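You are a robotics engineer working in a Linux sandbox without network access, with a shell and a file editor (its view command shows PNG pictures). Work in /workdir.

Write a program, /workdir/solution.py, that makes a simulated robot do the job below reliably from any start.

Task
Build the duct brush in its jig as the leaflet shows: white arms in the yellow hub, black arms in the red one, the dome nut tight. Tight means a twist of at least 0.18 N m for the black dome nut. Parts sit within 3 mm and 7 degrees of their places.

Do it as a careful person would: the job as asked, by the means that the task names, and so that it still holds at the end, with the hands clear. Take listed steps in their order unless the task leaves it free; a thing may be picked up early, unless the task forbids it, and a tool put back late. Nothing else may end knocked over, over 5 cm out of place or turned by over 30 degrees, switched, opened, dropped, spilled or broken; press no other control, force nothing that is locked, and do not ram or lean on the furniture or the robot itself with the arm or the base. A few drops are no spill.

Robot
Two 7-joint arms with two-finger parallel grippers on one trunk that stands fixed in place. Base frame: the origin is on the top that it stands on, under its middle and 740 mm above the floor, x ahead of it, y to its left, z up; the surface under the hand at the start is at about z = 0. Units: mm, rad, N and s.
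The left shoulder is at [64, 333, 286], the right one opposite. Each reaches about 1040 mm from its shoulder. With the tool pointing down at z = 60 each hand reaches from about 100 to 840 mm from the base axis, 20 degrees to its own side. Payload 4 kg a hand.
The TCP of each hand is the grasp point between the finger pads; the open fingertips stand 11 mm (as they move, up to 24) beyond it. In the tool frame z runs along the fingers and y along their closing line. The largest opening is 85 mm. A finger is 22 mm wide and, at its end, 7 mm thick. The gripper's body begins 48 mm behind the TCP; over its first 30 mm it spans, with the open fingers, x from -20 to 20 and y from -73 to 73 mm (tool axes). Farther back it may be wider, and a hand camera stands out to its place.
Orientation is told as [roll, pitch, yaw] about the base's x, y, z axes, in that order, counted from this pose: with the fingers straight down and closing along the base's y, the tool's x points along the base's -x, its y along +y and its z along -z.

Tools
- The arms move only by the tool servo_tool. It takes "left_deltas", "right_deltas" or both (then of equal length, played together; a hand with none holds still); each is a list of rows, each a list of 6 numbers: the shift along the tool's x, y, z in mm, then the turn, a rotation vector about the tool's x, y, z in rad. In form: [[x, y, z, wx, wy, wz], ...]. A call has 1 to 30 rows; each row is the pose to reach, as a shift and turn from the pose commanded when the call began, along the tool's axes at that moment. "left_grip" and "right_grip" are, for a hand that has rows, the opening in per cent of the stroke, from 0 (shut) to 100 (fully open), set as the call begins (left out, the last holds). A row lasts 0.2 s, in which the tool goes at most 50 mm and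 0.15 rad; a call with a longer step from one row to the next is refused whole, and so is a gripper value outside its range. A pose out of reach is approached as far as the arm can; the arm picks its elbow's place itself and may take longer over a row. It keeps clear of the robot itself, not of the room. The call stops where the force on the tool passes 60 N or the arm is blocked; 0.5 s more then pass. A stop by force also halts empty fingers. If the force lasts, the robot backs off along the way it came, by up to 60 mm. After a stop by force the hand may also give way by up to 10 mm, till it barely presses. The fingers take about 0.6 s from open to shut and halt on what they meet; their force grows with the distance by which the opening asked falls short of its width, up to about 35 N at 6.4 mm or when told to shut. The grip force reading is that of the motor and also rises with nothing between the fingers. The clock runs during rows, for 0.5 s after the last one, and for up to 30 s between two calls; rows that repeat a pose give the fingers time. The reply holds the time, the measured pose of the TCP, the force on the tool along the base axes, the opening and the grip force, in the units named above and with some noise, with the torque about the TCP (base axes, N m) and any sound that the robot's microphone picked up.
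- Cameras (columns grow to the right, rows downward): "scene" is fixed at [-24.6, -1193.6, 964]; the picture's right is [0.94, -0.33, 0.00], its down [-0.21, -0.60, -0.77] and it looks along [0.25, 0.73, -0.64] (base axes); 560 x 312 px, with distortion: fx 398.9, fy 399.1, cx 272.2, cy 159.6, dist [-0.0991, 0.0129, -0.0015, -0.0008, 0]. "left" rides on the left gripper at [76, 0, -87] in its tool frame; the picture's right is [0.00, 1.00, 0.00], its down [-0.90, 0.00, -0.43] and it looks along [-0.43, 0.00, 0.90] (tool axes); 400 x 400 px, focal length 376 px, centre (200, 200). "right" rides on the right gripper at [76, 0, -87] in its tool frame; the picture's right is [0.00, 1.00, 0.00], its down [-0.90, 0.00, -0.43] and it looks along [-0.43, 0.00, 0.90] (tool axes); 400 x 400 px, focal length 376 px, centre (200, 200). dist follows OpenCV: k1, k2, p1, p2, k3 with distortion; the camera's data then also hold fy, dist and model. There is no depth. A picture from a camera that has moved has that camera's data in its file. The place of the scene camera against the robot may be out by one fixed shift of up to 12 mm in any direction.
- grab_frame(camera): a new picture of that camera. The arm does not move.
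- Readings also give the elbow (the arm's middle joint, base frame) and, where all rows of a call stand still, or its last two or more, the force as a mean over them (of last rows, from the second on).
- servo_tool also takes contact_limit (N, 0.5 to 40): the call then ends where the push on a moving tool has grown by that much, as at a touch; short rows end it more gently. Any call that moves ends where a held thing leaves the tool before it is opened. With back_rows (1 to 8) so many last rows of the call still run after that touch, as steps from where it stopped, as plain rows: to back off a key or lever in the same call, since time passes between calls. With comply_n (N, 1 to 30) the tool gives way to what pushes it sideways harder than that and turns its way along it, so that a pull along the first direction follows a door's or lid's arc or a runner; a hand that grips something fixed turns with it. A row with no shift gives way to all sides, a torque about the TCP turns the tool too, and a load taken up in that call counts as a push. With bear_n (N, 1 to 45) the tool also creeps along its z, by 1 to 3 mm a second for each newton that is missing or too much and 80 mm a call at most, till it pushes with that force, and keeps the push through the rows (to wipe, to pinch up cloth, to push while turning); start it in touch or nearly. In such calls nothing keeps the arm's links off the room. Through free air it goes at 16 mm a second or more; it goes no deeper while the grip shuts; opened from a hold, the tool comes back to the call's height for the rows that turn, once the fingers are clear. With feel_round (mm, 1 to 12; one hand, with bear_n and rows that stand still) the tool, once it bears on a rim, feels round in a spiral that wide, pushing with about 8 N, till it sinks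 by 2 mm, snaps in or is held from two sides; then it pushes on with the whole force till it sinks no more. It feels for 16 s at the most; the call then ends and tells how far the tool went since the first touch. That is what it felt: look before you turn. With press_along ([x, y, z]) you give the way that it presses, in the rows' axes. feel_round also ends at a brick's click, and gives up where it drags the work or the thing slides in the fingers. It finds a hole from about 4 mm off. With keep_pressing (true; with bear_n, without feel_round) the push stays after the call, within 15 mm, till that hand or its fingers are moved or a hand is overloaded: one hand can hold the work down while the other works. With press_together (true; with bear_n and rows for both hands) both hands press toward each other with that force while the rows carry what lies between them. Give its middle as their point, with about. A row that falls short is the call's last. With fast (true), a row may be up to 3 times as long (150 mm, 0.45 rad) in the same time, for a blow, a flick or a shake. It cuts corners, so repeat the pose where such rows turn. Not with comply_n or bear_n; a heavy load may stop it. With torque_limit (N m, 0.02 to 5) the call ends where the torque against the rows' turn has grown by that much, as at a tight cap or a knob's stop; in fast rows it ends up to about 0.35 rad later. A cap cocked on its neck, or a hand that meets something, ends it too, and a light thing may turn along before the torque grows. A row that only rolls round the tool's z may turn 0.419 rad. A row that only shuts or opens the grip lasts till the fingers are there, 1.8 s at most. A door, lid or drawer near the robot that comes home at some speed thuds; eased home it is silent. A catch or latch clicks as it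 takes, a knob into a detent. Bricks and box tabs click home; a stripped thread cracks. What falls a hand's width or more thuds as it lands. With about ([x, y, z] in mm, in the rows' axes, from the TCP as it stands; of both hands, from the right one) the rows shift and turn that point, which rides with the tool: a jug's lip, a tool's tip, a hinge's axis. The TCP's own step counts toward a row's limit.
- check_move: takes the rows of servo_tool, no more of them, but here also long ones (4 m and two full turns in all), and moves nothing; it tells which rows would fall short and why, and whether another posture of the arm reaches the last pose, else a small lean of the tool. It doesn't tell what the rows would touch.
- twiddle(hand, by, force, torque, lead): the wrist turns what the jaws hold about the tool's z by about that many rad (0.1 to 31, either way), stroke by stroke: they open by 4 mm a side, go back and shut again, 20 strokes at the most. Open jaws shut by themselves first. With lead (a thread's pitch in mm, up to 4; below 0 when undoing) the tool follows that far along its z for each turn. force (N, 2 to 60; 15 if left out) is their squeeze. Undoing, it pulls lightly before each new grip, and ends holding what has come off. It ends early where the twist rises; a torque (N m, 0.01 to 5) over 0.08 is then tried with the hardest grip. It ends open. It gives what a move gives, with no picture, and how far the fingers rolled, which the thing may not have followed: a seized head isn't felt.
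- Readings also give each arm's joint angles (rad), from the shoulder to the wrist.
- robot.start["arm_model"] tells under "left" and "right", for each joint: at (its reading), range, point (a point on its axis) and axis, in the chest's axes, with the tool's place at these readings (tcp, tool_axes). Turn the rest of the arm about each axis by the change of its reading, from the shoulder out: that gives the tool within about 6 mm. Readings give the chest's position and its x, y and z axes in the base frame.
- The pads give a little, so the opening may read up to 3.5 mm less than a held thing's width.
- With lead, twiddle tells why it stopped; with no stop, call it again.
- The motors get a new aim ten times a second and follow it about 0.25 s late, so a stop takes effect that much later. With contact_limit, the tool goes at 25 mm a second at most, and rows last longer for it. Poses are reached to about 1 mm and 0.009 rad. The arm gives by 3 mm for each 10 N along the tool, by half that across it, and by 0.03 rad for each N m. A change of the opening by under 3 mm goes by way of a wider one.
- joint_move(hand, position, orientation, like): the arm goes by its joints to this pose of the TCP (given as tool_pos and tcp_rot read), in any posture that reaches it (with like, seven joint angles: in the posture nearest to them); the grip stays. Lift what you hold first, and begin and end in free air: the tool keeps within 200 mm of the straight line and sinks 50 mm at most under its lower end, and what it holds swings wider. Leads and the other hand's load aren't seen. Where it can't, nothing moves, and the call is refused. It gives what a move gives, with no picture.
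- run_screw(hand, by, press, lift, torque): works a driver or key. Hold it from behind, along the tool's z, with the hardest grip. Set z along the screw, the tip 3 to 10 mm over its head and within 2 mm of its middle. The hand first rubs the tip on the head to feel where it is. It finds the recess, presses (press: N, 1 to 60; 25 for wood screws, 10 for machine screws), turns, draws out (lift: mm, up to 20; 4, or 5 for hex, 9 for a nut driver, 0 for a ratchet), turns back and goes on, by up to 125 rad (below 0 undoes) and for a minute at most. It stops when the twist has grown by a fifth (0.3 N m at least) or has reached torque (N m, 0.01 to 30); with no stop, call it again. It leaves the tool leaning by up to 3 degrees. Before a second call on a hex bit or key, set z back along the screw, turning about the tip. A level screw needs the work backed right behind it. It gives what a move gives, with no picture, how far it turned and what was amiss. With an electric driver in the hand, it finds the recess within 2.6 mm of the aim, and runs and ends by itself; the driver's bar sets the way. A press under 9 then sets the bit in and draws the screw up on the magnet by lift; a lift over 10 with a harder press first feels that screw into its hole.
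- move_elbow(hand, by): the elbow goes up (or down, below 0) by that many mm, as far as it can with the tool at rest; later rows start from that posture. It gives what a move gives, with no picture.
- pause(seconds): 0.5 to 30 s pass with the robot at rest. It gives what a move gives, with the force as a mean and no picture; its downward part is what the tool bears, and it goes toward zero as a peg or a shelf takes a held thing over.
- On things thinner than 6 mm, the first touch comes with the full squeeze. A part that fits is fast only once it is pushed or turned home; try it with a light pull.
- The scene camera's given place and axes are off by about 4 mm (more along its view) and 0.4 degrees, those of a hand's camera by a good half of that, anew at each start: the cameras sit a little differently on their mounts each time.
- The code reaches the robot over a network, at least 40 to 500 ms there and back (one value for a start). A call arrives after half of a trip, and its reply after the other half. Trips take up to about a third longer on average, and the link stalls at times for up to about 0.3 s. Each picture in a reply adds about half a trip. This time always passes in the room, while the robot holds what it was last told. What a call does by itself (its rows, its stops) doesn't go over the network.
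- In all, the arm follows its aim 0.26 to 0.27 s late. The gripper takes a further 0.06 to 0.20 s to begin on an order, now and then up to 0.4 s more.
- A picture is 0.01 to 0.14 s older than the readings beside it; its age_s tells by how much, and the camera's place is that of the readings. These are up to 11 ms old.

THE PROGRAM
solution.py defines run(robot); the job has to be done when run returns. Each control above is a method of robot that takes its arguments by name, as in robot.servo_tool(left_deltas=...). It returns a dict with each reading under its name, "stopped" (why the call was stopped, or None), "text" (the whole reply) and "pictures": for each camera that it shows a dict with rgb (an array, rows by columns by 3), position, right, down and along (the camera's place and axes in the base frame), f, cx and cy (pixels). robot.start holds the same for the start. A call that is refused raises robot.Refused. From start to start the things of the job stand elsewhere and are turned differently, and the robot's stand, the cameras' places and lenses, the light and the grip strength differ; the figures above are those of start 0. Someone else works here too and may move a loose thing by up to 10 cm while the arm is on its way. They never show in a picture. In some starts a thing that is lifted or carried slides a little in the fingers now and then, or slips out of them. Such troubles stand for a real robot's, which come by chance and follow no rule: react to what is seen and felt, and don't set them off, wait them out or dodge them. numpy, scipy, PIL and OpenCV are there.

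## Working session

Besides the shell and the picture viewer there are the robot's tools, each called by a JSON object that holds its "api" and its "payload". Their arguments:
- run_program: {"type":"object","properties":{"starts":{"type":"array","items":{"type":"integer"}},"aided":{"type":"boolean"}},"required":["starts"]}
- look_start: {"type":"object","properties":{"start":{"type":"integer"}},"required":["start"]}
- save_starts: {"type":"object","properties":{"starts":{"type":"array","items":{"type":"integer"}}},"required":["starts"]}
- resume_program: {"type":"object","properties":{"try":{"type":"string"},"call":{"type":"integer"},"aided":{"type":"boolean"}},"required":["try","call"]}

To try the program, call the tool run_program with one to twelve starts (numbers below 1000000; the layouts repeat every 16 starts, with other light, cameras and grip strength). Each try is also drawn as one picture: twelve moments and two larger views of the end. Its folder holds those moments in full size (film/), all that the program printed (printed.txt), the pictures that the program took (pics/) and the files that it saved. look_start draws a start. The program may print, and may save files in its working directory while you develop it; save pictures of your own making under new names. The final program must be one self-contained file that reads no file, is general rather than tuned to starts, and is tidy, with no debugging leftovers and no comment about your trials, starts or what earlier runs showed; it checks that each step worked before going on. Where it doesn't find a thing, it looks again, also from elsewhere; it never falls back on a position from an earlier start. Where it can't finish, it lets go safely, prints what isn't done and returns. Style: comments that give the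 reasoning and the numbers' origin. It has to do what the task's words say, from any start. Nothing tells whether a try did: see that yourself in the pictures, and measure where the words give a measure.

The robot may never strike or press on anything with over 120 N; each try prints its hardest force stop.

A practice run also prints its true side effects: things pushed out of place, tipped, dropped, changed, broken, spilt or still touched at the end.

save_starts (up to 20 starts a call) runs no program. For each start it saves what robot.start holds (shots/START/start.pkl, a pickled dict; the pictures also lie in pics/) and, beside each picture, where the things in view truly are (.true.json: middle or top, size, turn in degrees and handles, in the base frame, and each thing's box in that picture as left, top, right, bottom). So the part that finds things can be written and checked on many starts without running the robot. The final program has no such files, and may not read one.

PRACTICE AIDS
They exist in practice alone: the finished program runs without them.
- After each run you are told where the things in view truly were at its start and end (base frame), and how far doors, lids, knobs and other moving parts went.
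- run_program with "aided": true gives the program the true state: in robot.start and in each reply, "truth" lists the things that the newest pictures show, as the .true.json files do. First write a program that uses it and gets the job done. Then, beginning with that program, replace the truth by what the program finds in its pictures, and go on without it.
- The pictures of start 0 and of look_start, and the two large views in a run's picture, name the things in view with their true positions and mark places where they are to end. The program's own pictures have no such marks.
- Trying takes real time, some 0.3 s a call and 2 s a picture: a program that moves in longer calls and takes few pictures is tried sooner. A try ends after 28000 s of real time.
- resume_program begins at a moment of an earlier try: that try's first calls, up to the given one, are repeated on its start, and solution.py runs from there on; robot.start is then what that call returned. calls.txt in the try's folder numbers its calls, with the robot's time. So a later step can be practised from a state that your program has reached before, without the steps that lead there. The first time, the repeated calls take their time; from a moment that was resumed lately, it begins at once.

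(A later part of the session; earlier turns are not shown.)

```bash
cd /workdir && cat src/p4.py src/p5.py
```

```text
# ---------------------------------------------------------------- keeping clear

# Room to keep, sideways and above: for a grasp in a tight place, for an easy one, and on the way.
TIGHT, EASY, WIDE = (2, 1), (8, 1), (15, 12)
ELBOW_RADIUS, WRIST_RADIUS = 66., 58.


def skin(piece):
    """Points all over an eight-cornered piece, 6 mm apart on small ones."""
    points = piece.reshape(2, 2, 2, 3)
    for axis in range(3):
        a, b = np.take(points, [0], axis), np.take(points, [-1], axis)
        steps = np.linspace(0, 1, min(int(norm(b - a).max() / 6) + 2, 8))
        points = np.concatenate([a + (b - a) * s for s in steps], axis)
    inner = np.zeros(points.shape[:3], bool)
    inner[1:-1, 1:-1, 1:-1] = True
    return points[~inner]


@cache
def gripper(*openings):
    """Points on the gripper, in the tool's frame, with the fingers at each of these openings."""
    return np.vstack([skin(piece) for piece in BODY_PIECES + sum((finger_pieces(w) for w in openings), [])])


def bulk(part):
    """Points on and in a part."""
    return np.vstack([piece * s + piece.mean(0) * (1 - s) for piece in part.solids() for s in (1, 0.6, 0.2)])


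class Room:
    """What a hand has to keep clear of: the walls, and one height for each spot of the table."""

    def __init__(self, bench, pieces):
        self.grid, self.walls, self.height = bench.grid, bench.walls, bench.height.copy()
        for piece in pieces:
            under = self.grid.footprint(piece)
            self.height[under] = np.maximum(self.height[under], piece[:, 2].max())
        self.widened = {}

    def tops(self, side):
        """The greatest height within this distance of each spot."""
        if side not in self.widened:
            size = 2 * round(side / self.grid.cell) + 1
            self.widened[side] = cv2.dilate(self.height, cv2.getStructuringElement(cv2.MORPH_ELLIPSE, (size, size)))
        return self.widened[side]

    def inside(self, points, side):
        front, right, left = self.walls
        return points[:, 0].max() < front - side and right + side < points[:, 1].min() and points[:, 1].max() < left - side

    def clear(self, points, margin):
        side, above = margin
        return self.inside(points, side) and (points[:, 2] > self.grid.at(self.tops(side), points) + above).all()

    def admits(self, hand, T, shape, margin):
        """Whether the arm can take this pose with this shape, given in the tool's frame."""
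        if hand.slack(T) < 0.05:
            return False
        # The arm's links stay above all things but the walls.
        elbow, wrist, _ = hand.chain(hand.joints(T))
        return (self.inside(elbow[None], ELBOW_RADIUS + 14) and self.inside(wrist[None], WRIST_RADIUS + margin[0] / 2)
                and self.clear(apply(T, shape), margin))

    def passes(self, hand, poses, shape, margin):
        for A, B in zip(poses, poses[1:]):
            far, angle = gap(A, B)
            n = int((far + 100 * angle) / 20) + 1
            if not all(self.admits(hand, between(A, B, (i + 1) / n), shape, margin) for i in range(n)):
                return False
        return True

    def route(self, hand, goal, shape, inward):
        """The lowest way to a pose, or None: straight up, so far towards the table's middle, across, and back down."""
        start = hand.aim
        for level in np.arange(min(start[2, 3], goal[2, 3]), 700, 25):
            above = [shift(z=max(0, level - T[2, 3])) @ T for T in (start, goal)]
            ways = [np.array([380, 0]) - T[:2, 3] for T in above]
            inner = [shift(*way * min(1, inward / (norm(way) + 1))) @ T for way, T in zip(ways, above)]
            if not all(self.admits(hand, T, shape, WIDE) for T in inner):
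                continue
            across = hand.path(*inner)
            if self.passes(hand, [inner[0], *across], shape, WIDE) and all(
                    self.passes(hand, ends, shape, (0, WIDE[1])) for ends in zip(above, inner)):
                # The arm follows late; a pose given twice keeps it from cutting that corner.
                return [above[0], inner[0], *across, above[1], above[1], goal]
        return None

    def viewpoints(self, hand, targets, distances, slants):
        """The poses from which the camera has all these points in free sight, aimed at their middle."""
        poses = []
        for distance, slant, k in product(distances, slants, range(12)):
            T = aiming(np.mean(targets, 0), distance, k * PI / 6, slant)
            sight = np.concatenate([np.linspace(target, apply(T, CAMERA), 30)[4:] for target in targets])
            if T[0, 3] > 100 and hand.slack(T) > 0.15 and self.admits(hand, T, gripper(85), WIDE) and self.clear(sight, TIGHT):
                poses.append(T)
        return poses


UPRIGHT_SLANT = np.arcsin(-GAZE[0])     # the camera's slant when the fingers point straight down


def aiming(target, distance, azimuth, slant):
    """The tool's pose for a look at a point, towards the azimuth and slanted from the vertical."""
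    return shift(*target) @ turn(z=azimuth) @ turn(y=UPRIGHT_SLANT - slant) @ DOWN @ shift(*-CAMERA - distance * GAZE)


# ---------------------------------------------------------------- grasps

class Grasp:
    """A way to hold a part. A plain one is fit to build the part in; any other only gets it out of an awkward place."""

    def __init__(self, tips, width, plain, cost):
        self.pose = tips @ DOWN @ shift(z=-fingertip(width))       # the tool in the part's frame
        self.width, self.plain, self.cost = width, plain, cost


# The width to grip, the height of the fingertips, and how often the grip repeats round the part. Arbor and
# hubs are held on their flats; the fingertips stay 2 to 3 mm above the pockets, the plates and the disc.
GRIPS = dict(jig=(41, 24, 12), arbor=(12, 60, 6), yellow=(24, 18.5, 6), red=(24, 18.5, 6),
             white=(12, 14.5, 2), black=(12, 14.5, 2), disc=(26, 7, 12), nut=(31.4, 4, 12))


@cache
def grasps(kind):
    width, tips, count = GRIPS[kind]
    spins = [turn(z=2 * PI * k / count + (PI / 6 if count == 6 else 0)) for k in range(count)]
    found = [Grasp(shift(z=tips) @ spin, width, True, 0.) for spin in spins]
    if kind == 'arbor':     # a slanted hand holds it lower down, near its centre of mass
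        found += [Grasp(shift(z=46) @ spin @ turn(y=pitch) @ shift(z=-4), width, True, 1.5 + abs(pitch))
                  for spin, pitch in product(spins, (-0.8, -0.55, -0.3, 0.3, 0.55, 0.8))]
        return found + [Grasp(shift(z=42) @ spin @ turn(y=pitch) @ shift(z=-7), width, False, 1.)
                        for spin, pitch in product(spins, (-PI / 2, PI / 2))]
    # A finger is 22 mm wide: slanted, its corner reaches lower than its middle.
    found += [Grasp(shift(z=tips + 11 * np.sin(abs(pitch))) @ spin @ turn(y=pitch), width, False, abs(pitch))
              for spin, pitch in product(spins, (-0.8, -0.55, -0.3, 0.3, 0.55, 0.8))]
    if kind in ARMS:        # by the bristles, from any side
        found += [Grasp(shift(60, 0, 18) @ turn(x=k * PI / 24) @ spin @ turn(y=pitch) @ shift(z=-past), 24., False,
                        1.7 + abs(pitch) - past / 10)
                  for k, spin, pitch, past in product(range(-17, 18), spins, (-0.5, 0, 0.5), (7, 3))]
    if kind == 'nut':       # by its skirt, from the side or from below
        found += [Grasp(shift(z=9) @ spin @ turn(y=pitch) @ shift(z=-past), width, False, 1.)
                  for spin, (pitch, past) in product(spins, ((-PI / 2, 7), (PI / 2, 7), (PI, 9), (PI - 0.3, 7), (PI + 0.3, 7)))]
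    return found


def side_by_side(first, second):
    """Whether a second hand can reach in and take this grasp while the first one holds."""
    holder = cKDTree(apply(first.pose, gripper(first.width, first.width + 16)))
    taker = gripper(second.width, second.width + 18)
    return all(holder.query(apply(second.pose @ shift(z=-back), taker))[0].min() > 4 for back in (0, 15, 30))


# ---------------------------------------------------------------- moving about

# Joint angles that keep an idle arm high above the table and out of the other one's way.
PARKED = np.array([0.1, -0.2, 0, 1.35, 0, 0.9, 0])
OPEN = 85.


class Workplace:
    """The two hands, what is known of the table, and moves that keep clear of it all."""

    def __init__(self, robot):
        self.link = Link(robot)
        self.hands = [Hand(self.link, name) for name in ('left', 'right')]
        self.bench = Bench([hand.shoulder for hand in self.hands])
        self.loose, self.built = [], []

    def other(self, hand):
        return self.hands[hand is self.hands[0]]

    def room(self, without=(), extra=()):
        return Room(self.bench, [piece for part in self.loose + self.built if part not in without
                                 for piece in part.solids()] + list(extra))

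    def steer(self, hand, goal, opening=None, then=()):
        """Takes a hand to a pose from which it can go on through the poses then; returns False if there is no way."""
        other = self.other(hand)
        extra = [] if other.parked else BODY_PIECES + finger_pieces(other.width)
        if other.part:
            extra = extra + Part(other.part.kind, other.hold).solids()
        room = self.room(extra=[apply(other.pose, piece) for piece in extra])
        shape = gripper(round(hand.width), round(opening or hand.width))
        if hand.part:
            shape = np.vstack([shape, bulk(Part(hand.part.kind, hand.hold))])
        for inward in (0, 60, 150):
            route = room.route(hand, goal, shape, inward)
            # Within 300 mm of the line between the shoulders the arm may meet the trunk or the other arm.
            if route and (min(T[0, 3] for T in route) > 300 or hand.can_follow(route + list(then))):
                hand.parked = False
                hand.trail.append([hand.aim, *route])
                if opening and opening > hand.width + 3 and gap(hand.aim, route[0])[0] > 1:
                    hand.go(route[0])       # the fingers open only once they are clear
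                self.drive(hand, route, then, opening if opening and abs(opening - hand.width) > 3 else None)
                return True
        return False

    def drive(self, hand, route, then=(), opening=None):
        """Follows a route. The elbow wanders sideways as the tool moves; it is set back before it comes near a wall."""
        room, least, most = Room(self.bench, []), 1, len(route) - 2      # only between these is the hand in free air
        while route:
            safe = [room.inside(elbow[None], ELBOW_RADIUS + 9) for elbow in hand.elbows([*route, *then])]
            count = len(route) if all(safe) else np.clip(safe.index(False) - 1, least, most)
            hand.go(*route[:count], grip=opening)
            route, least, most = route[count:], 2, len(route)
            if route:
                hand.swing(hand.aim)

    def park(self, hand):
        if hand.parked:
            return
        while not self.steer(hand, hand.chain(PARKED)[2]):
            if not hand.trail:
                raise Trouble(f'the {hand.name} hand has no clear way up')
            self.drive(hand, hand.trail.pop()[::-1])
        self.straighten(hand)
        hand.parked, hand.trail = True, []

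    def gets_to(self, hand, goal, opening=None, then=()):
        if not self.other(hand).part:
            self.park(self.other(hand))
        return self.steer(hand, goal, opening, then)

    def travel(self, hand, goal, opening=None):
        if not self.gets_to(hand, goal, opening):
            raise Trouble(f'the {hand.name} hand has no clear way')

    @staticmethod
    def straighten(hand):
        """Sets the elbow back before its wander uses up the room that the other joints have to their stops."""
        if abs(hand.read('joint angles')[2]) > 0.4:
            hand.swing(hand.aim)

    def get_ready(self):
        """Takes both arms from their first postures to the parked one."""
        for hand in self.hands:
            hand.move(shift(z=max(0, 340 - hand.aim[2, 3])) @ hand.aim, grip=OPEN)
        for hand in self.hands[::-1]:
            hand.swing(hand.chain(PARKED)[2])
            hand.parked = True


# ---------------------------------------------------------------- looking

# The leaflet's steps.
ORDER = ['arbor', 'yellow', *['white'] * 6, 'red', *['black'] * 6, 'disc', 'nut']
FOUND = 0.42        # the least support of a part that is really there


def upright_pivot(part):
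    """The pose in a part's frame that lies in its middle, with the base's axes."""
    return inv(part.pose) @ shift(*part.middle)


class Watcher(Workplace):
    """Finds the parts and follows the work with the hand cameras."""

    def snap(self, hand):
        return View(*hand.shot(), hand.cast, hand.mount)

    def overview(self):
        """Pictures of the whole table from 480 mm, as (hand, shot): rows of two, outward as far as the table goes."""
        shots = []
        for hand in sorted(self.hands, key=lambda hand: hand.parked):
            rows, mine = [110., 330.], []
            while rows:
                y = rows.pop(0)
                for x, slant in ((230, 0.3), (520, 0.))[::1 if len(mine) % 4 else -1]:
                    self.travel(hand, aiming((x, hand.side * y, 0), 480 / np.cos(slant), PI, slant), OPEN)
                    mine.append(hand.shot())
                if not rows:
                    if hand.mount is None:
                        hand.cast = colour_cast([shot[0] for shot in mine])
                    views = [View(*shot, hand.cast, hand.mount) for shot in mine]
                    edge = table_edges(self.bench.grid, views)[2 if hand.side > 0 else 1] * hand.side
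                    if edge > y + 200:
                        rows.append(min(y + 220, edge - 130))
                        if hand.side > 0:
                            self.bench.walls[2] = max(self.bench.walls[2], edge)
            shots += [(hand, shot) for shot in mine]
        return shots

    def first_survey(self):
        shots = self.overview()
        views = [View(*shot, hand.cast, None) for hand, shot in shots]
        self.bench.learn(views)
        self.list_parts(views)
        if not self.built:
            raise Trouble('the jig is not to be seen')
        for hand in sorted(self.hands, key=lambda hand: hand.parked):
            self.calibrate(hand)
        for view, (hand, _) in zip(views, shots):
            view.place(hand.mount)
        self.bench.learn(views)
        self.list_parts(views)

    def survey(self):
        self.list_parts([View(*shot, hand.cast, hand.mount) for hand, shot in self.overview()])

    def list_parts(self, views):
        left = (['jig'] + ORDER)[len(self.built):]
        found = self.bench.search(views, {kind: left.count(kind) for kind in NAMES}, [], self.built)
        self.built += [part for part in found if part.kind == 'jig']
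        self.loose = [part for part in found if part.kind != 'jig']

    def calibrate(self, hand):
        """Finds how the camera sits on its mount: only the right way do views of the jig's socket agree.

        They are taken from all round, near and far, and show the socket in different parts of the picture.
        """
        room, jig = self.room(), self.built[0]
        hand.mount, views = None, []
        for k, distance in enumerate((330, 170, 170, 170, 330, 170, 170, 170, 330)):
            target = shift(*jig.pose[:2, 3], 42) @ turn(z=2.7 * k) @ shift(x=0.25 * distance)
            poses = room.viewpoints(hand, [target[:3, 3]], (distance,), (0.3,))
            if poses and self.gets_to(hand, min(poses, key=lambda T: abs(hand.joints(T)[6] - 0.55 * (k - 4))), OPEN):
                views.append(self.snap(hand))
        seen = self.bench.search(views, {'jig': 1}, [], [], jig.middle)
        if len(views) < 6 or not seen:
            raise Trouble(f'the {hand.name} camera did not get round the jig')
        seen, mount, lines = seen[0], [shift()], outlines(jig)
        seen = fit(seen, views, ON_TABLE * [1, 1, 1, 1, 1, 1e-3], (26, 16, 8, 4), lines=lines[:3], mount=mount)
        seen = fit(best_spin(seen, views, lines[3:]), views, ON_TABLE, (5, 3, 2, 1.5), lines=lines[3:], mount=mount)
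        if seen.support < 0.7:
            raise Trouble(f"the {hand.name} camera's views of the jig do not agree")
        hand.mount, jig.pose = mount[0], seen.pose
        self.straighten(hand)

    def look(self, hand, targets, near, distance=190, slants=(0.1, UPRIGHT_SLANT, 0.7)):
        """Two views of these points from 0.55 rad or more apart, taken as close as may be to the pose near."""
        room, q, views = self.room(), hand.joints(near), []
        wider = (distance, distance + 70), (-0.2, 0.1, 0.3, 0.6, 0.85)
        for hand, choice in ((hand, ((distance,), slants)), (hand, wider), (self.other(hand), wider)):
            for T in sorted(room.viewpoints(hand, targets, *choice), key=lambda T: norm(hand.joints(T) - q)):
                if all(view.pose[:3, 2] @ T[:3, :3] @ GAZE < np.cos(0.55) for view in views) and self.gets_to(hand, T, OPEN):
                    views.append(self.snap(hand))
                    if len(views) == 2:
                        return views
        raise Trouble('no camera can get a look')

    def overlook(self, hand, point):
        """A list with one view from high above, which shows 200 mm all round the point."""
        for slant in (0., 0.25, 0.5):
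            poses = self.room().viewpoints(hand, [point + 100 * UP], (320,), (slant,))
            for T in sorted(poses, key=lambda T: norm(hand.joints(T) - hand.joints(hand.aim))):
                if self.gets_to(hand, T, OPEN):
                    return [self.snap(hand)]
        return []

    def locate(self, part, looker):
        """Measures a loose part from close by, following it if it was moved; looker gives the hand and its next pose."""
        for attempt in range(4):
            hand, near = looker(part)
            targets = apply(part.pose, [[0, 0, 20], [80, 0, 20]]) if part.kind in ARMS else [part.middle]
            # The arbor's flats and the nut's dome show best from the side.
            views = self.look(hand, targets, near, **dict(slants=(0.7,)) if part.kind in ('arbor', 'nut') else {})
            wanted = ({part.kind: 1}, [other for other in self.loose if other is not part], self.built, part.middle)
            # The search is for parts on the table; one left on the work is measured where it was last seen.
            seen = ([part] if self.on_work(part) and not attempt else
                    self.bench.search(views, *wanted) or self.bench.search(views + self.overlook(hand, part.middle), *wanted))
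            if not seen:
                break
            centred = norm(seen[0].middle[:2] - part.middle[:2]) < 30
            measured = measure(seen[0], views) if centred else seen[0]
            part.pose = (measured if measured.support > FOUND else seen[0]).pose
            if measured.support > FOUND:
                return
        self.loose.remove(part)
        raise Trouble(f'the {NAMES[part.kind]} is not where it was')

    @property
    def top(self):
        """The topmost plate of the work."""
        return [part for part in self.built if part.kind in ('jig', 'disc', *HUBS)][-1]

    def on_work(self, part):
        return part.pose[2, 3] > 18 and norm(part.middle[:2] - self.top.middle[:2]) < BRUSH_RADIUS

    def covers(self, part):
        """What can hide a built part from above: the arbor, and all that was built in after it."""
        later = self.built[self.built.index(part) + 1:]
        return [piece for other in self.built if other is not part and (other in later or other.kind == 'arbor')
                for piece in other.solids()]

    def follow(self, views, covers=()):
        """Moves the work to where the views show its top plate; the jig is loose, and gives way to a push."""
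        top = self.top
        seen = fit(top, views, [10, 10, 1e-3, 1e-4, 1e-4, 0.05 if top.kind in HUBS else 1e-4], (12, 6, 3, 2, 1.5),
                   self.covers(top) + list(covers))
        if seen.support < FOUND:
            return False
        self.carry_work(seen.pose)
        return True

    def look_at_work(self, hand):
        return self.look(hand, [apply(self.top.pose, [0, 0, 30])], hand.aim, 220, (0.15, UPRIGHT_SLANT))

    def find_work(self, hand):
        """Finds the work anew, in case it was moved."""
        top = self.top
        for _ in range(3):
            views = self.overlook(hand, top.middle)
            grid = Grid(top.middle[:2] - 200, top.middle[:2] + 200, 1.5)
            maps, _ = grid.mosaic(views, MOSAIC_MAPS, top.pose[2, 3] + 12)
            for seen in find(grid, maps, {top.kind: 1}, 1 - norm(grid.xy - top.middle[:2]) / 600):
                self.carry_work(shift(*seen.pose[:2, 3] - top.pose[:2, 3]) @ top.pose)
            views = self.look_at_work(hand)
            seen = measure(top, views, self.covers(top))
            if seen.support > FOUND:
                spin = wrap(heading(seen.pose) - heading(top.pose), PI / 3)
                if top.kind == 'jig' and len(self.built) > 1:       # the arbor hides the socket, and shows the turn
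                    spin = wrap(heading(measure(self.built[1], views).pose) - heading(self.built[1].pose), PI / 3)
                return self.carry_work(shift(*seen.pose[:2, 3] - top.pose[:2, 3]) @ top.pose @ turn(z=spin))
        raise Trouble('the work is not where it was')

    def carry_work(self, pose):
        """Notes that the work has moved as a whole, its top plate to this pose."""
        old = self.top.pose
        change = shift(*pose[:2, 3]) @ turn(z=heading(pose) - heading(old)) @ shift(*-old[:2, 3])
        for part in self.built:
            part.pose = change @ part.pose

    @staticmethod
    def check_hold(hand, view):
        """Measures how the part sits in the fingers; the pads leave it free to slide and to pivot between them."""
        part = Part(hand.part.kind, view.tool @ hand.hold)
        pads = inv(hand.hold) @ shift(z=15)
        if part.kind in ARMS:
            # The block mirrors what lies around it, so any edge has to do, which is found from 2 mm off at most.
            lines = [(box((-7.8, 7.8), (-5.6, 5.6), (0.3, 23.7)), None, True, [BRISTLES])]
            fits = [fit(Part(part.kind, part.pose @ shift(x=x)), [view], [2, 0.3, 1, 0.005, 0.01, 0.005], (4, 4, 2, 1.5),
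                        lines=lines, pivot=pads) for x in (0, -3.5, 3.5)]
            seen = max(fits, key=lambda seen: seen.support + 0.3 * (seen is fits[0]))
        else:
            seen = fit(part, [view], [4, 0.5, 2, 0.01, 0.1, 0.04 if part.kind in HUBS else 0.006], (14, 8, 4, 2, 1.5), pivot=pads)
        if seen.support < FOUND:
            raise Trouble(f'the {NAMES[part.kind]} does not sit in the fingers as it should')
        hand.hold = inv(view.tool) @ seen.pose
```

```bash
cd /workdir && cat src/p6.py; cat src/tail.py
```

```text
# ---------------------------------------------------------------- handling parts

PITCH = 1.25        # of the arbor's M8 thread
TORQUE = 0.3        # N m; well over the 0.18 asked for, as the reading is only good to about 0.03


def run_up(kind):
    """How far back along the fingers a grasp begins: enough to have them above the part."""
    return 70. if kind == 'arbor' else 45.


class Handler(Watcher):
    """Picks parts up, passes them from hand to hand, and puts them down."""

    def picks(self, part, room, plain):
        """The plain or the other ways to pick a part up, best first, as (hand, grasp, opening)."""
        options = []
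        for hand, grasp in product(self.hands, grasps(part.kind)):
            T = part.pose @ grasp.pose
            # A stretched arm must still be able to lift the part over its neighbours.
            if grasp.plain != plain or T[2, 2] > -0.6 or min(hand.slack(T), hand.slack(shift(z=70) @ T)) < 0.1:
                continue
            steps = [T @ shift(z=-s * run_up(part.kind)) for s in (0, 0.3, 0.6, 1)]
            for cost, spare, margin in ((0, 18, EASY), (0.7, 18, TIGHT), (1.5, 9, TIGHT)):
                shape = gripper(grasp.width, grasp.width + spare)
                if all(room.admits(hand, step, shape, margin) for step in steps):
                    cost += (grasp.cost + 3 * (1 + T[2, 2]) + 2 * max(0, 0.5 - hand.slack(T)) + 0.2 * hand.parked
                             + 0.04 * abs(hand.joints(T)[6]) + abs(T[1, 3] - hand.shoulder[1]) / 1000
                             + 1.5 * part.tried.count((hand, grasp)))
                    options.append((cost, hand, grasp, grasp.width + spare))
                    break
        return [option[1:] for option in sorted(options, key=lambda option: option[0])]

    def looker(self, part):
        """The hand that is likely to pick a part up, and its pose for that."""
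        room = self.room([part])
        for hand, grasp, _ in self.picks(part, room, True) or self.picks(part, room, False):
            return hand, part.pose @ grasp.pose
        hand = min(self.hands, key=lambda hand: abs(norm(hand.shoulder[:2] - part.middle[:2]) - 400))
        return hand, hand.chain(PARKED)[2]

    @staticmethod
    def close_on(hand, T, part, grasp):
        """Goes gently to the grasp's pose and shuts the fingers."""
        back = hand.aim
        if not hand.move(T, step=5, contact_limit=5) and gap(hand.pose, T)[0] > 1.6:
            hand.move(T @ inv(hand.pose) @ hand.aim, contact_limit=5)
        trouble = f'the fingers met something {gap(hand.pose, T)[0]:.0f} mm short of the {NAMES[part.kind]}'
        if gap(hand.pose, T)[0] < 3.5:
            opening = hand.width
            hand.grip(0)
            # The pads give by up to 3.5 mm; a hexagon caught on its corners is up to 3.7 mm wider.
            if abs(hand.width - grasp.width) < 4.5:
                miss = inv(hand.pose) @ T
                hand.part, hand.grasp, hand.hold = part, grasp, shift(miss[0, 3], 0, miss[2, 3]) @ inv(grasp.pose)
                hand.trail = []
                return
            trouble = f'the fingers shut to {hand.width:.0f} mm on the {NAMES[part.kind]}'
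            hand.grip(opening)
        hand.move(back, step=15)
        raise Trouble(trouble)

    def reach_for(self, part, hand, grasp, opening):
        """Takes hold of a part where it lies, after a last look from just above it; False if the arm cannot get there."""
        T = part.pose @ grasp.pose
        part.tried.append((hand, grasp))
        if not self.gets_to(hand, T @ shift(z=-run_up(part.kind)), opening, [T]):
            return False
        seen = fit(part, [self.snap(hand)], [4, 4, 0.2, 1e-3, 1e-3, 0.02], (8, 4, 2, 1.5), pivot=upright_pivot(part))
        if seen.support < FOUND or norm(seen.middle - part.middle) > 5:
            part.tried.pop()
            raise Trouble(f'the {NAMES[part.kind]} no longer lies under the hand')
        part.pose = seen.pose
        self.close_on(hand, part.pose @ grasp.pose, part, grasp)
        return True

    def pick(self, part, hand, grasp, opening):
        if not self.reach_for(part, hand, grasp, opening):
            return False
        # A nut that did not run down is still on its thread. Undoing ends with the jaws shut once it is free.
        if part.kind == 'nut' and norm(part.middle[:2] - self.top.middle[:2]) < 8:
            for _ in range(5):
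                self.twiddle(hand, -1)
                if hand.width < grasp.width + 3:
                    break
            else:
                self.let_go(hand)
                raise Trouble('the nut does not come off again')
        self.loose.remove(part)
        hand.go(shift(z=25) @ hand.aim, step=7)
        self.still_held(hand)
        return True

    def twiddle(self, hand, way):
        """Up to 20 strokes of turning the nut on (way 1) or off (way -1). Returns why they ended early."""
        reply = self.link.call('twiddle', hand=hand.name, by=25 * way, lead=PITCH * way, force=15, torque=TORQUE)
        hand.aim = hand.pose
        return reply['stopped'] or ''

    @staticmethod
    def holds(hand):
        return hand.part is not None and hand.width > hand.grasp.width - 5

    def still_held(self, hand):
        if not self.holds(hand):
            raise Trouble(f'the {NAMES[hand.part.kind]} has slipped out of the fingers')

    @staticmethod
    def let_go(hand, spare=16, back=30):
        """Opens the fingers, backs off, and returns the part at the pose in which it was left."""
        part, hand.part, hand.trail = hand.part, None, []
        part.pose = hand.pose @ hand.hold
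        hand.grip(hand.grasp.width + spare)
        hand.move(hand.aim @ shift(z=-back), step=10)
        return part

    def meeting(self, giver, first, second, part):
        """The lowest pose in free air at which the giver can offer the part to the other hand, or None."""
        taker = self.other(giver)
        room = self.room([part])
        shapes = [np.vstack([gripper(grasp.width + 18), bulk(Part(part.kind, inv(grasp.pose)))]) for grasp in (first, second)]
        # Each hand points across from its own side, so that the two arms stay apart.
        turns = []
        for tilt, swing, k in product((0.8, 1.2, PI / 2), (0, -0.4, 0.4), range(12)):
            A = turn(z=swing) @ turn(x=-giver.side * tilt) @ turn(z=k * PI / 6) @ DOWN
            B = A @ inv(first.pose) @ second.pose
            if B[1, 2] * giver.side > 0.5 and B[2, 2] < 0.05:
                turns.append((A, B))
        for z in (110, 170, 230, 290):
            options = []
            for x, y, poses in product((320, 400), (-200, -100, 0, 100, 200), turns):
                poses = [shift(x, y, z) @ T for T in poses]
                slack = min(hand.slack(T) for hand, T in zip((giver, taker), poses))
                if slack > 0.15 and all(room.admits(hand, T @ shift(z=-back), shape, WIDE) for back in (0, 70)
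                                        for hand, T, shape in zip((giver, taker), poses, shapes)):
                    options.append((slack, poses[0]))
            if options:
                return max(options, key=lambda option: option[0])[1]
        return None

    def hand_over(self, giver, pose, second):
        taker, part = self.other(giver), giver.part
        self.travel(giver, pose)
        T = giver.pose @ giver.hold @ second.pose
        self.travel(taker, T @ shift(z=-70), second.width + 18)
        self.still_held(giver)
        self.close_on(taker, T, part, second)
        self.let_go(giver, back=70)
        self.still_held(taker)
        self.park(giver)

    def take(self, part, suits):
        """Gets a part into a hand with a grasp that suits, if need be by way of the other hand. Returns that hand."""
        room, picks = self.room([part]), []
        for plain in (True, False):
            picks += self.picks(part, room, plain)
            for hand, grasp, opening in picks:
                if grasp.plain == plain and suits(hand, grasp) and self.pick(part, hand, grasp, opening):
                    return hand
        for (hand, first, opening), second in product(picks, grasps(part.kind)):
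            if (second.cost == 0 and first.pose[:3, 2] @ second.pose[:3, 2] < 0.4 and side_by_side(first, second)
                    and suits(self.other(hand), second) and (pose := self.meeting(hand, first, second, part)) is not None
                    and self.pick(part, hand, first, opening)):
                self.hand_over(hand, pose, second)
                return self.other(hand)
        return None

    def brush(self):
        """The room that the finished brush will take."""
        return apply(self.built[0].pose, ring(BRUSH_RADIUS, BRUSH_TOP))

    def free_spot(self, hand, part, hold, near):
        """The tool's pose for standing a part on a flat, open spot close to the pose near, or None.

        There it can be picked up with a plain grasp, even once the brush is finished.
        """
        if hold[2, 2] > -0.6:       # the hand would have to come from the side
            return None
        room, grid = self.room([part], [self.brush()]), self.bench.grid
        centred = shift(*-Part(part.kind, shift()).middle[:2])
        ground = ndimage.binary_erosion(self.bench.open, iterations=14) & (grid.xy[..., 0] > 170)
        spots = grid.xy[::10, ::10][(ground & (room.tops(34) < 10))[::10, ::10]]
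        ways = [(norm(xy - near[:2, 3]) + 30 * abs(wrap(k * PI / 6 - heading(near))), xy, k)
                for xy, k in product(spots, range(12))]
        for _, xy, k in sorted(ways, key=lambda way: way[0]):
            level = grid.at(room.height, xy)
            there = Part(part.kind, shift(*xy, level) @ turn(z=k * PI / 6) @ centred)
            T = there.pose @ inv(hold)
            if hand.slack(T) < 0.25:
                continue
            under = bulk(there)
            if (grid.at(ground, under).all() and grid.at(room.tops(30), under).max() < level + 10
                    and grid.at(room.height, under).min() == level == grid.at(room.tops(6), under).max()
                    and room.admits(hand, T, gripper(round(GRIPS[part.kind][0]), 45), (8, -3))
                    and all(any(taker.slack(there.pose @ grasp.pose) > 0.25 and grasp.pose[0, 0] * way > 0
                                for taker, grasp, _ in self.picks(there, room, True)) for way in (1, -1))):
                return T
        return None

    def put_down(self, hand):
        """Stands the held part on a free spot."""
        part = hand.part
        T = self.free_spot(hand, part, hand.hold, hand.pose @ hand.hold)
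        if T is None:
            raise Trouble(f'there is no free spot for the {NAMES[part.kind]}')
        self.travel(hand, shift(z=25) @ T)
        self.still_held(hand)
        hand.move(shift(z=-10) @ T, step=4, contact_limit=4)
        self.loose.append(self.let_go(hand, back=run_up(part.kind)))
        part.tried.clear()

    def set_aside(self, part):
        hand = self.take(part, lambda hand, grasp: self.free_spot(hand, part, inv(grasp.pose), part.pose) is not None)
        if hand is None:
            raise Trouble(f'no hand can get at the {NAMES[part.kind]}')
        self.put_down(hand)


# ================= development only
import pickle as _pk, sys as _sys, os as _os, time as _time, traceback as _tb
np.set_printoptions(precision=1, suppress=True, linewidth=220)
_S = dict(n=0, t=0., truth={}, shots=[], b=None, wall=999, F=0)
_log = open('log.txt', 'w', buffering=1)
def L(*a): print(f"[{_S['n']} {_S['t']:.0f}]", *a, file=_log)
def _who(k=2):
    f = _sys._getframe(k); out = []
    while f and len(out) < 3:
        n = f.f_code.co_name
        if n not in ('servo', 'move', 'go', 'call', '_call', 'w', 'shot', 'snap', 'steer', 'gets_to', 'persist', '<listcomp>') and not n.startswith('_'): out.append(n)
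        f = f.f_back
    return '<'.join(out)
def _desc(p): return f"{p.kind} {p.middle} yaw {np.degrees(heading(p.pose)):.1f} lean {np.degrees(lean(p.pose)):.1f} sup {p.support:.2f}"
def _kind(n):
    k = [k for k in ('jig', 'arbor', 'yellow', 'red', 'white', 'nut', 'disc', 'black') if k in n.replace('cover', '')]
    return k[0] if k else None
def _truth(p):
    c = [t for t in _S['truth'].values() if _kind(t['name']) == p.kind and 'centre' in t]
    if not c: return ''
    t = next((t for t in c if norm(np.array(t['centre']) - p.middle) < 25), c[0])
    return f" | TRUE yaw {t.get('yaw')} tilt {t.get('tilt')} d {p.middle - t['centre']}"
_call0 = Link.call
def _call(self, tool, **k):
    try: r = _call0(self, tool, **k)
    except Trouble as e:
        _S['n'] += 1; L('   REFUSED', tool, e, _who()); raise
    _S['n'] += 1; _S['t'] = r['time']
    if tool == 'grab_frame' and r.get('truth'): _S['truth'] = dict(enumerate((r['truth'] + list(_S['truth'].values()))[:48]))
    h = k.get('hand') or k.get('camera') or ('left' if 'left_deltas' in k else 'right')
    b = _S['b']
    _S['el'] = max(_S.get('el', 0), r['left_elbow'][1]); _S['er'] = min(_S.get('er', 0), r['right_elbow'][1])
    if b and b.bench.table is not None: _S['wall'] = min(b.bench.walls[2] - _S['el'], _S['er'] - b.bench.walls[1])
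    if tool == 'check_move':
        if 'would meet' in r['text']: L('   check', h, r['text'][:200], _who())
        return r
    if tool == 'grab_frame':
        hand = [x for x in b.hands if x.name == h][0]
        p = r['pictures'][h]
        _S['shots'].append((_S['n'], h, {a: v for a, v in p.items() if a != 'rgb'}, hand.pose, hand.width, _who()))
        L('   shot', len(_S['shots']), h, np.array(r[h + '_tool_pos']), 'age', p.get('age_s'), _who()); return r
    o = {a: (round(v, 1) if isinstance(v, float) else v) for a, v in k.items() if 'deltas' not in a and a not in ('position', 'orientation', 'like', 'hand', 'press_along')}
    snd = [l for l in r['text'].split('\n') if 'sound' in l.lower() or 'thud' in l or 'click' in l]
    L('   ' + tool[:5], h[0], len(k.get(h + '_deltas', [])), np.array(r[h + '_tool_pos']), 'F', np.array(r[h + '_ft_force']), 'w', r[h + '_gripper_width'],
      'J3 %.2f el %.0f' % (r[h + '_joint angles'][2], r[h + '_elbow'][1]), o or '', 'STOP ' + r['stopped'] if r['stopped'] else '', snd or '', _who())
    return r
Link.call = _call
def _wrap(owner, name, after, before=None):
    f = owner[name] if isinstance(owner, dict) else getattr(owner, name)
    static = not isinstance(owner, dict) and any(isinstance(c.__dict__.get(name), staticmethod) for c in owner.__mro__)
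    def w(*a, **k):
        if before: before(*a, **k)
        r = f(*a, **k)
        if after: after(r, *a, **k)
        return r
    if isinstance(owner, dict): owner[name] = w
    else: setattr(owner, name, staticmethod(w) if static else w)
def _fit_after(r, part, views, *a, **k):
    who = _who(2)
    if not who.startswith(('measure', 'levelled')): L('  fit', who, _desc(r), 'moved', r.middle - part.middle, _truth(r))
_wrap(globals(), 'fit', _fit_after)
_wrap(globals(), 'measure', lambda r, g, *a, **k: L('  measure', _desc(r), 'moved', r.middle - g.middle, _truth(r)))
_wrap(Bench, 'search', lambda r, s, v, wanted, *a: L('  search', wanted if len(wanted) == 1 else 'all', [f'{p.kind}{p.middle[:2].round()}{p.score:.2f}' for p in r]))
_wrap(Watcher, 'calibrate', lambda r, s, h: L('  mount', h.name, h.mount[:3, 3], np.degrees(rotvec(h.mount)) * 10, 'cast', h.cast * 100))
_wrap(Bench, 'learn', lambda r, s, v: L('  walls', np.array(s.walls)))
_wrap(Handler, 'close_on', None, lambda h, T, p, g: L(' close_on', h.name, p.kind, 'cost', round(g.cost, 1), 'slack %.2f' % h.slack(T), 'tilt %.0f' % np.degrees(np.arccos(-T[2, 2]))))
_wrap(Handler, 'set_aside', None, lambda s, p: L('SET ASIDE', _desc(p)))
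_wrap(Handler, 'hand_over', None, lambda s, *a: L('HAND OVER'))
_wrap(Builder, 'seat', lambda r, s, h, T: L(' seated', h.pose[:3, 3] - T[:3, 3], 'turn %.1f' % np.degrees(rotvec(h.pose @ inv(T))[2])))
def _snap(s, step, *a):
    L('STEP', step.__name__, s.to_do[:1], 'cpu %.0f' % _time.process_time())
    if s.bench.table is not None:
        hs = [{k: v for k, v in h.__dict__.items() if k in ('aim', 'parked', 'cast', 'mount')} for h in s.hands]
        d = {k: v for k, v in s.__dict__.items() if k not in ('link', 'hands', 'bench', 'loose', 'built')}
        bench = {k: v for k, v in s.bench.__dict__.items() if k not in ('grid',)}
        _S.setdefault('states', {})[_S['n']] = (hs, d, [(p.kind, p.pose) for p in s.loose], [(p.kind, p.pose) for p in s.built])
        _S['bench'] = bench; _save()
def _save():
    _pk.dump(dict(shots=_S['shots'], states=_S.get('states'), bench=_S.get('bench'), start={k: v for k, v in _S['start'].items() if k != 'pictures'}), open('state.pkl', 'wb'))
_wrap(Builder, 'persist', None, _snap)
_T0 = Trouble.__init__
def _tinit(self, *a):
    _T0(self, *a); L('TROUBLE', a[0], _who(2))
Trouble.__init__ = _tinit
_wrap(Workplace, '__init__', lambda r, s, robot: _S.update(b=s))
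_run0 = run
def _resume(robot, folder, n):
    st = _pk.load(open(f'/workdir/{folder}/state.pkl', 'rb'))
    robot.start.update({k: v for k, v in st['start'].items() if k not in robot.start})
    hs, d, loose, built = st['states'][n]
    _S['n'] = n
    def prepare(s):
        s.__dict__.update(d); s.bench.__dict__.update(st['bench'])
        for h, x in zip(s.hands, hs): h.__dict__.update(x)
        s.loose, s.built = [Part(*p) for p in loose], [Part(*p) for p in built]
    Builder.prepare = prepare
def run(robot):
    if robot.start['time'] > 0:
        folder, n = open('/workdir/resume.txt').read().split(); _resume(robot, folder, int(n))
    _S['start'] = robot.start
    if _os.path.exists('/workdir/hook.py'): exec(open('/workdir/hook.py').read(), globals())
    try: _run0(robot)
    except Exception:
        L(_tb.format_exc()); print(_tb.format_exc()[-1500:])
    finally:
        _save(); print('time %.0f calls %d shots %d cpu %.0f elbow-wall %.0f' % (_S['t'], _S['n'], len(_S['shots']), _time.process_time(), _S['wall']))
```

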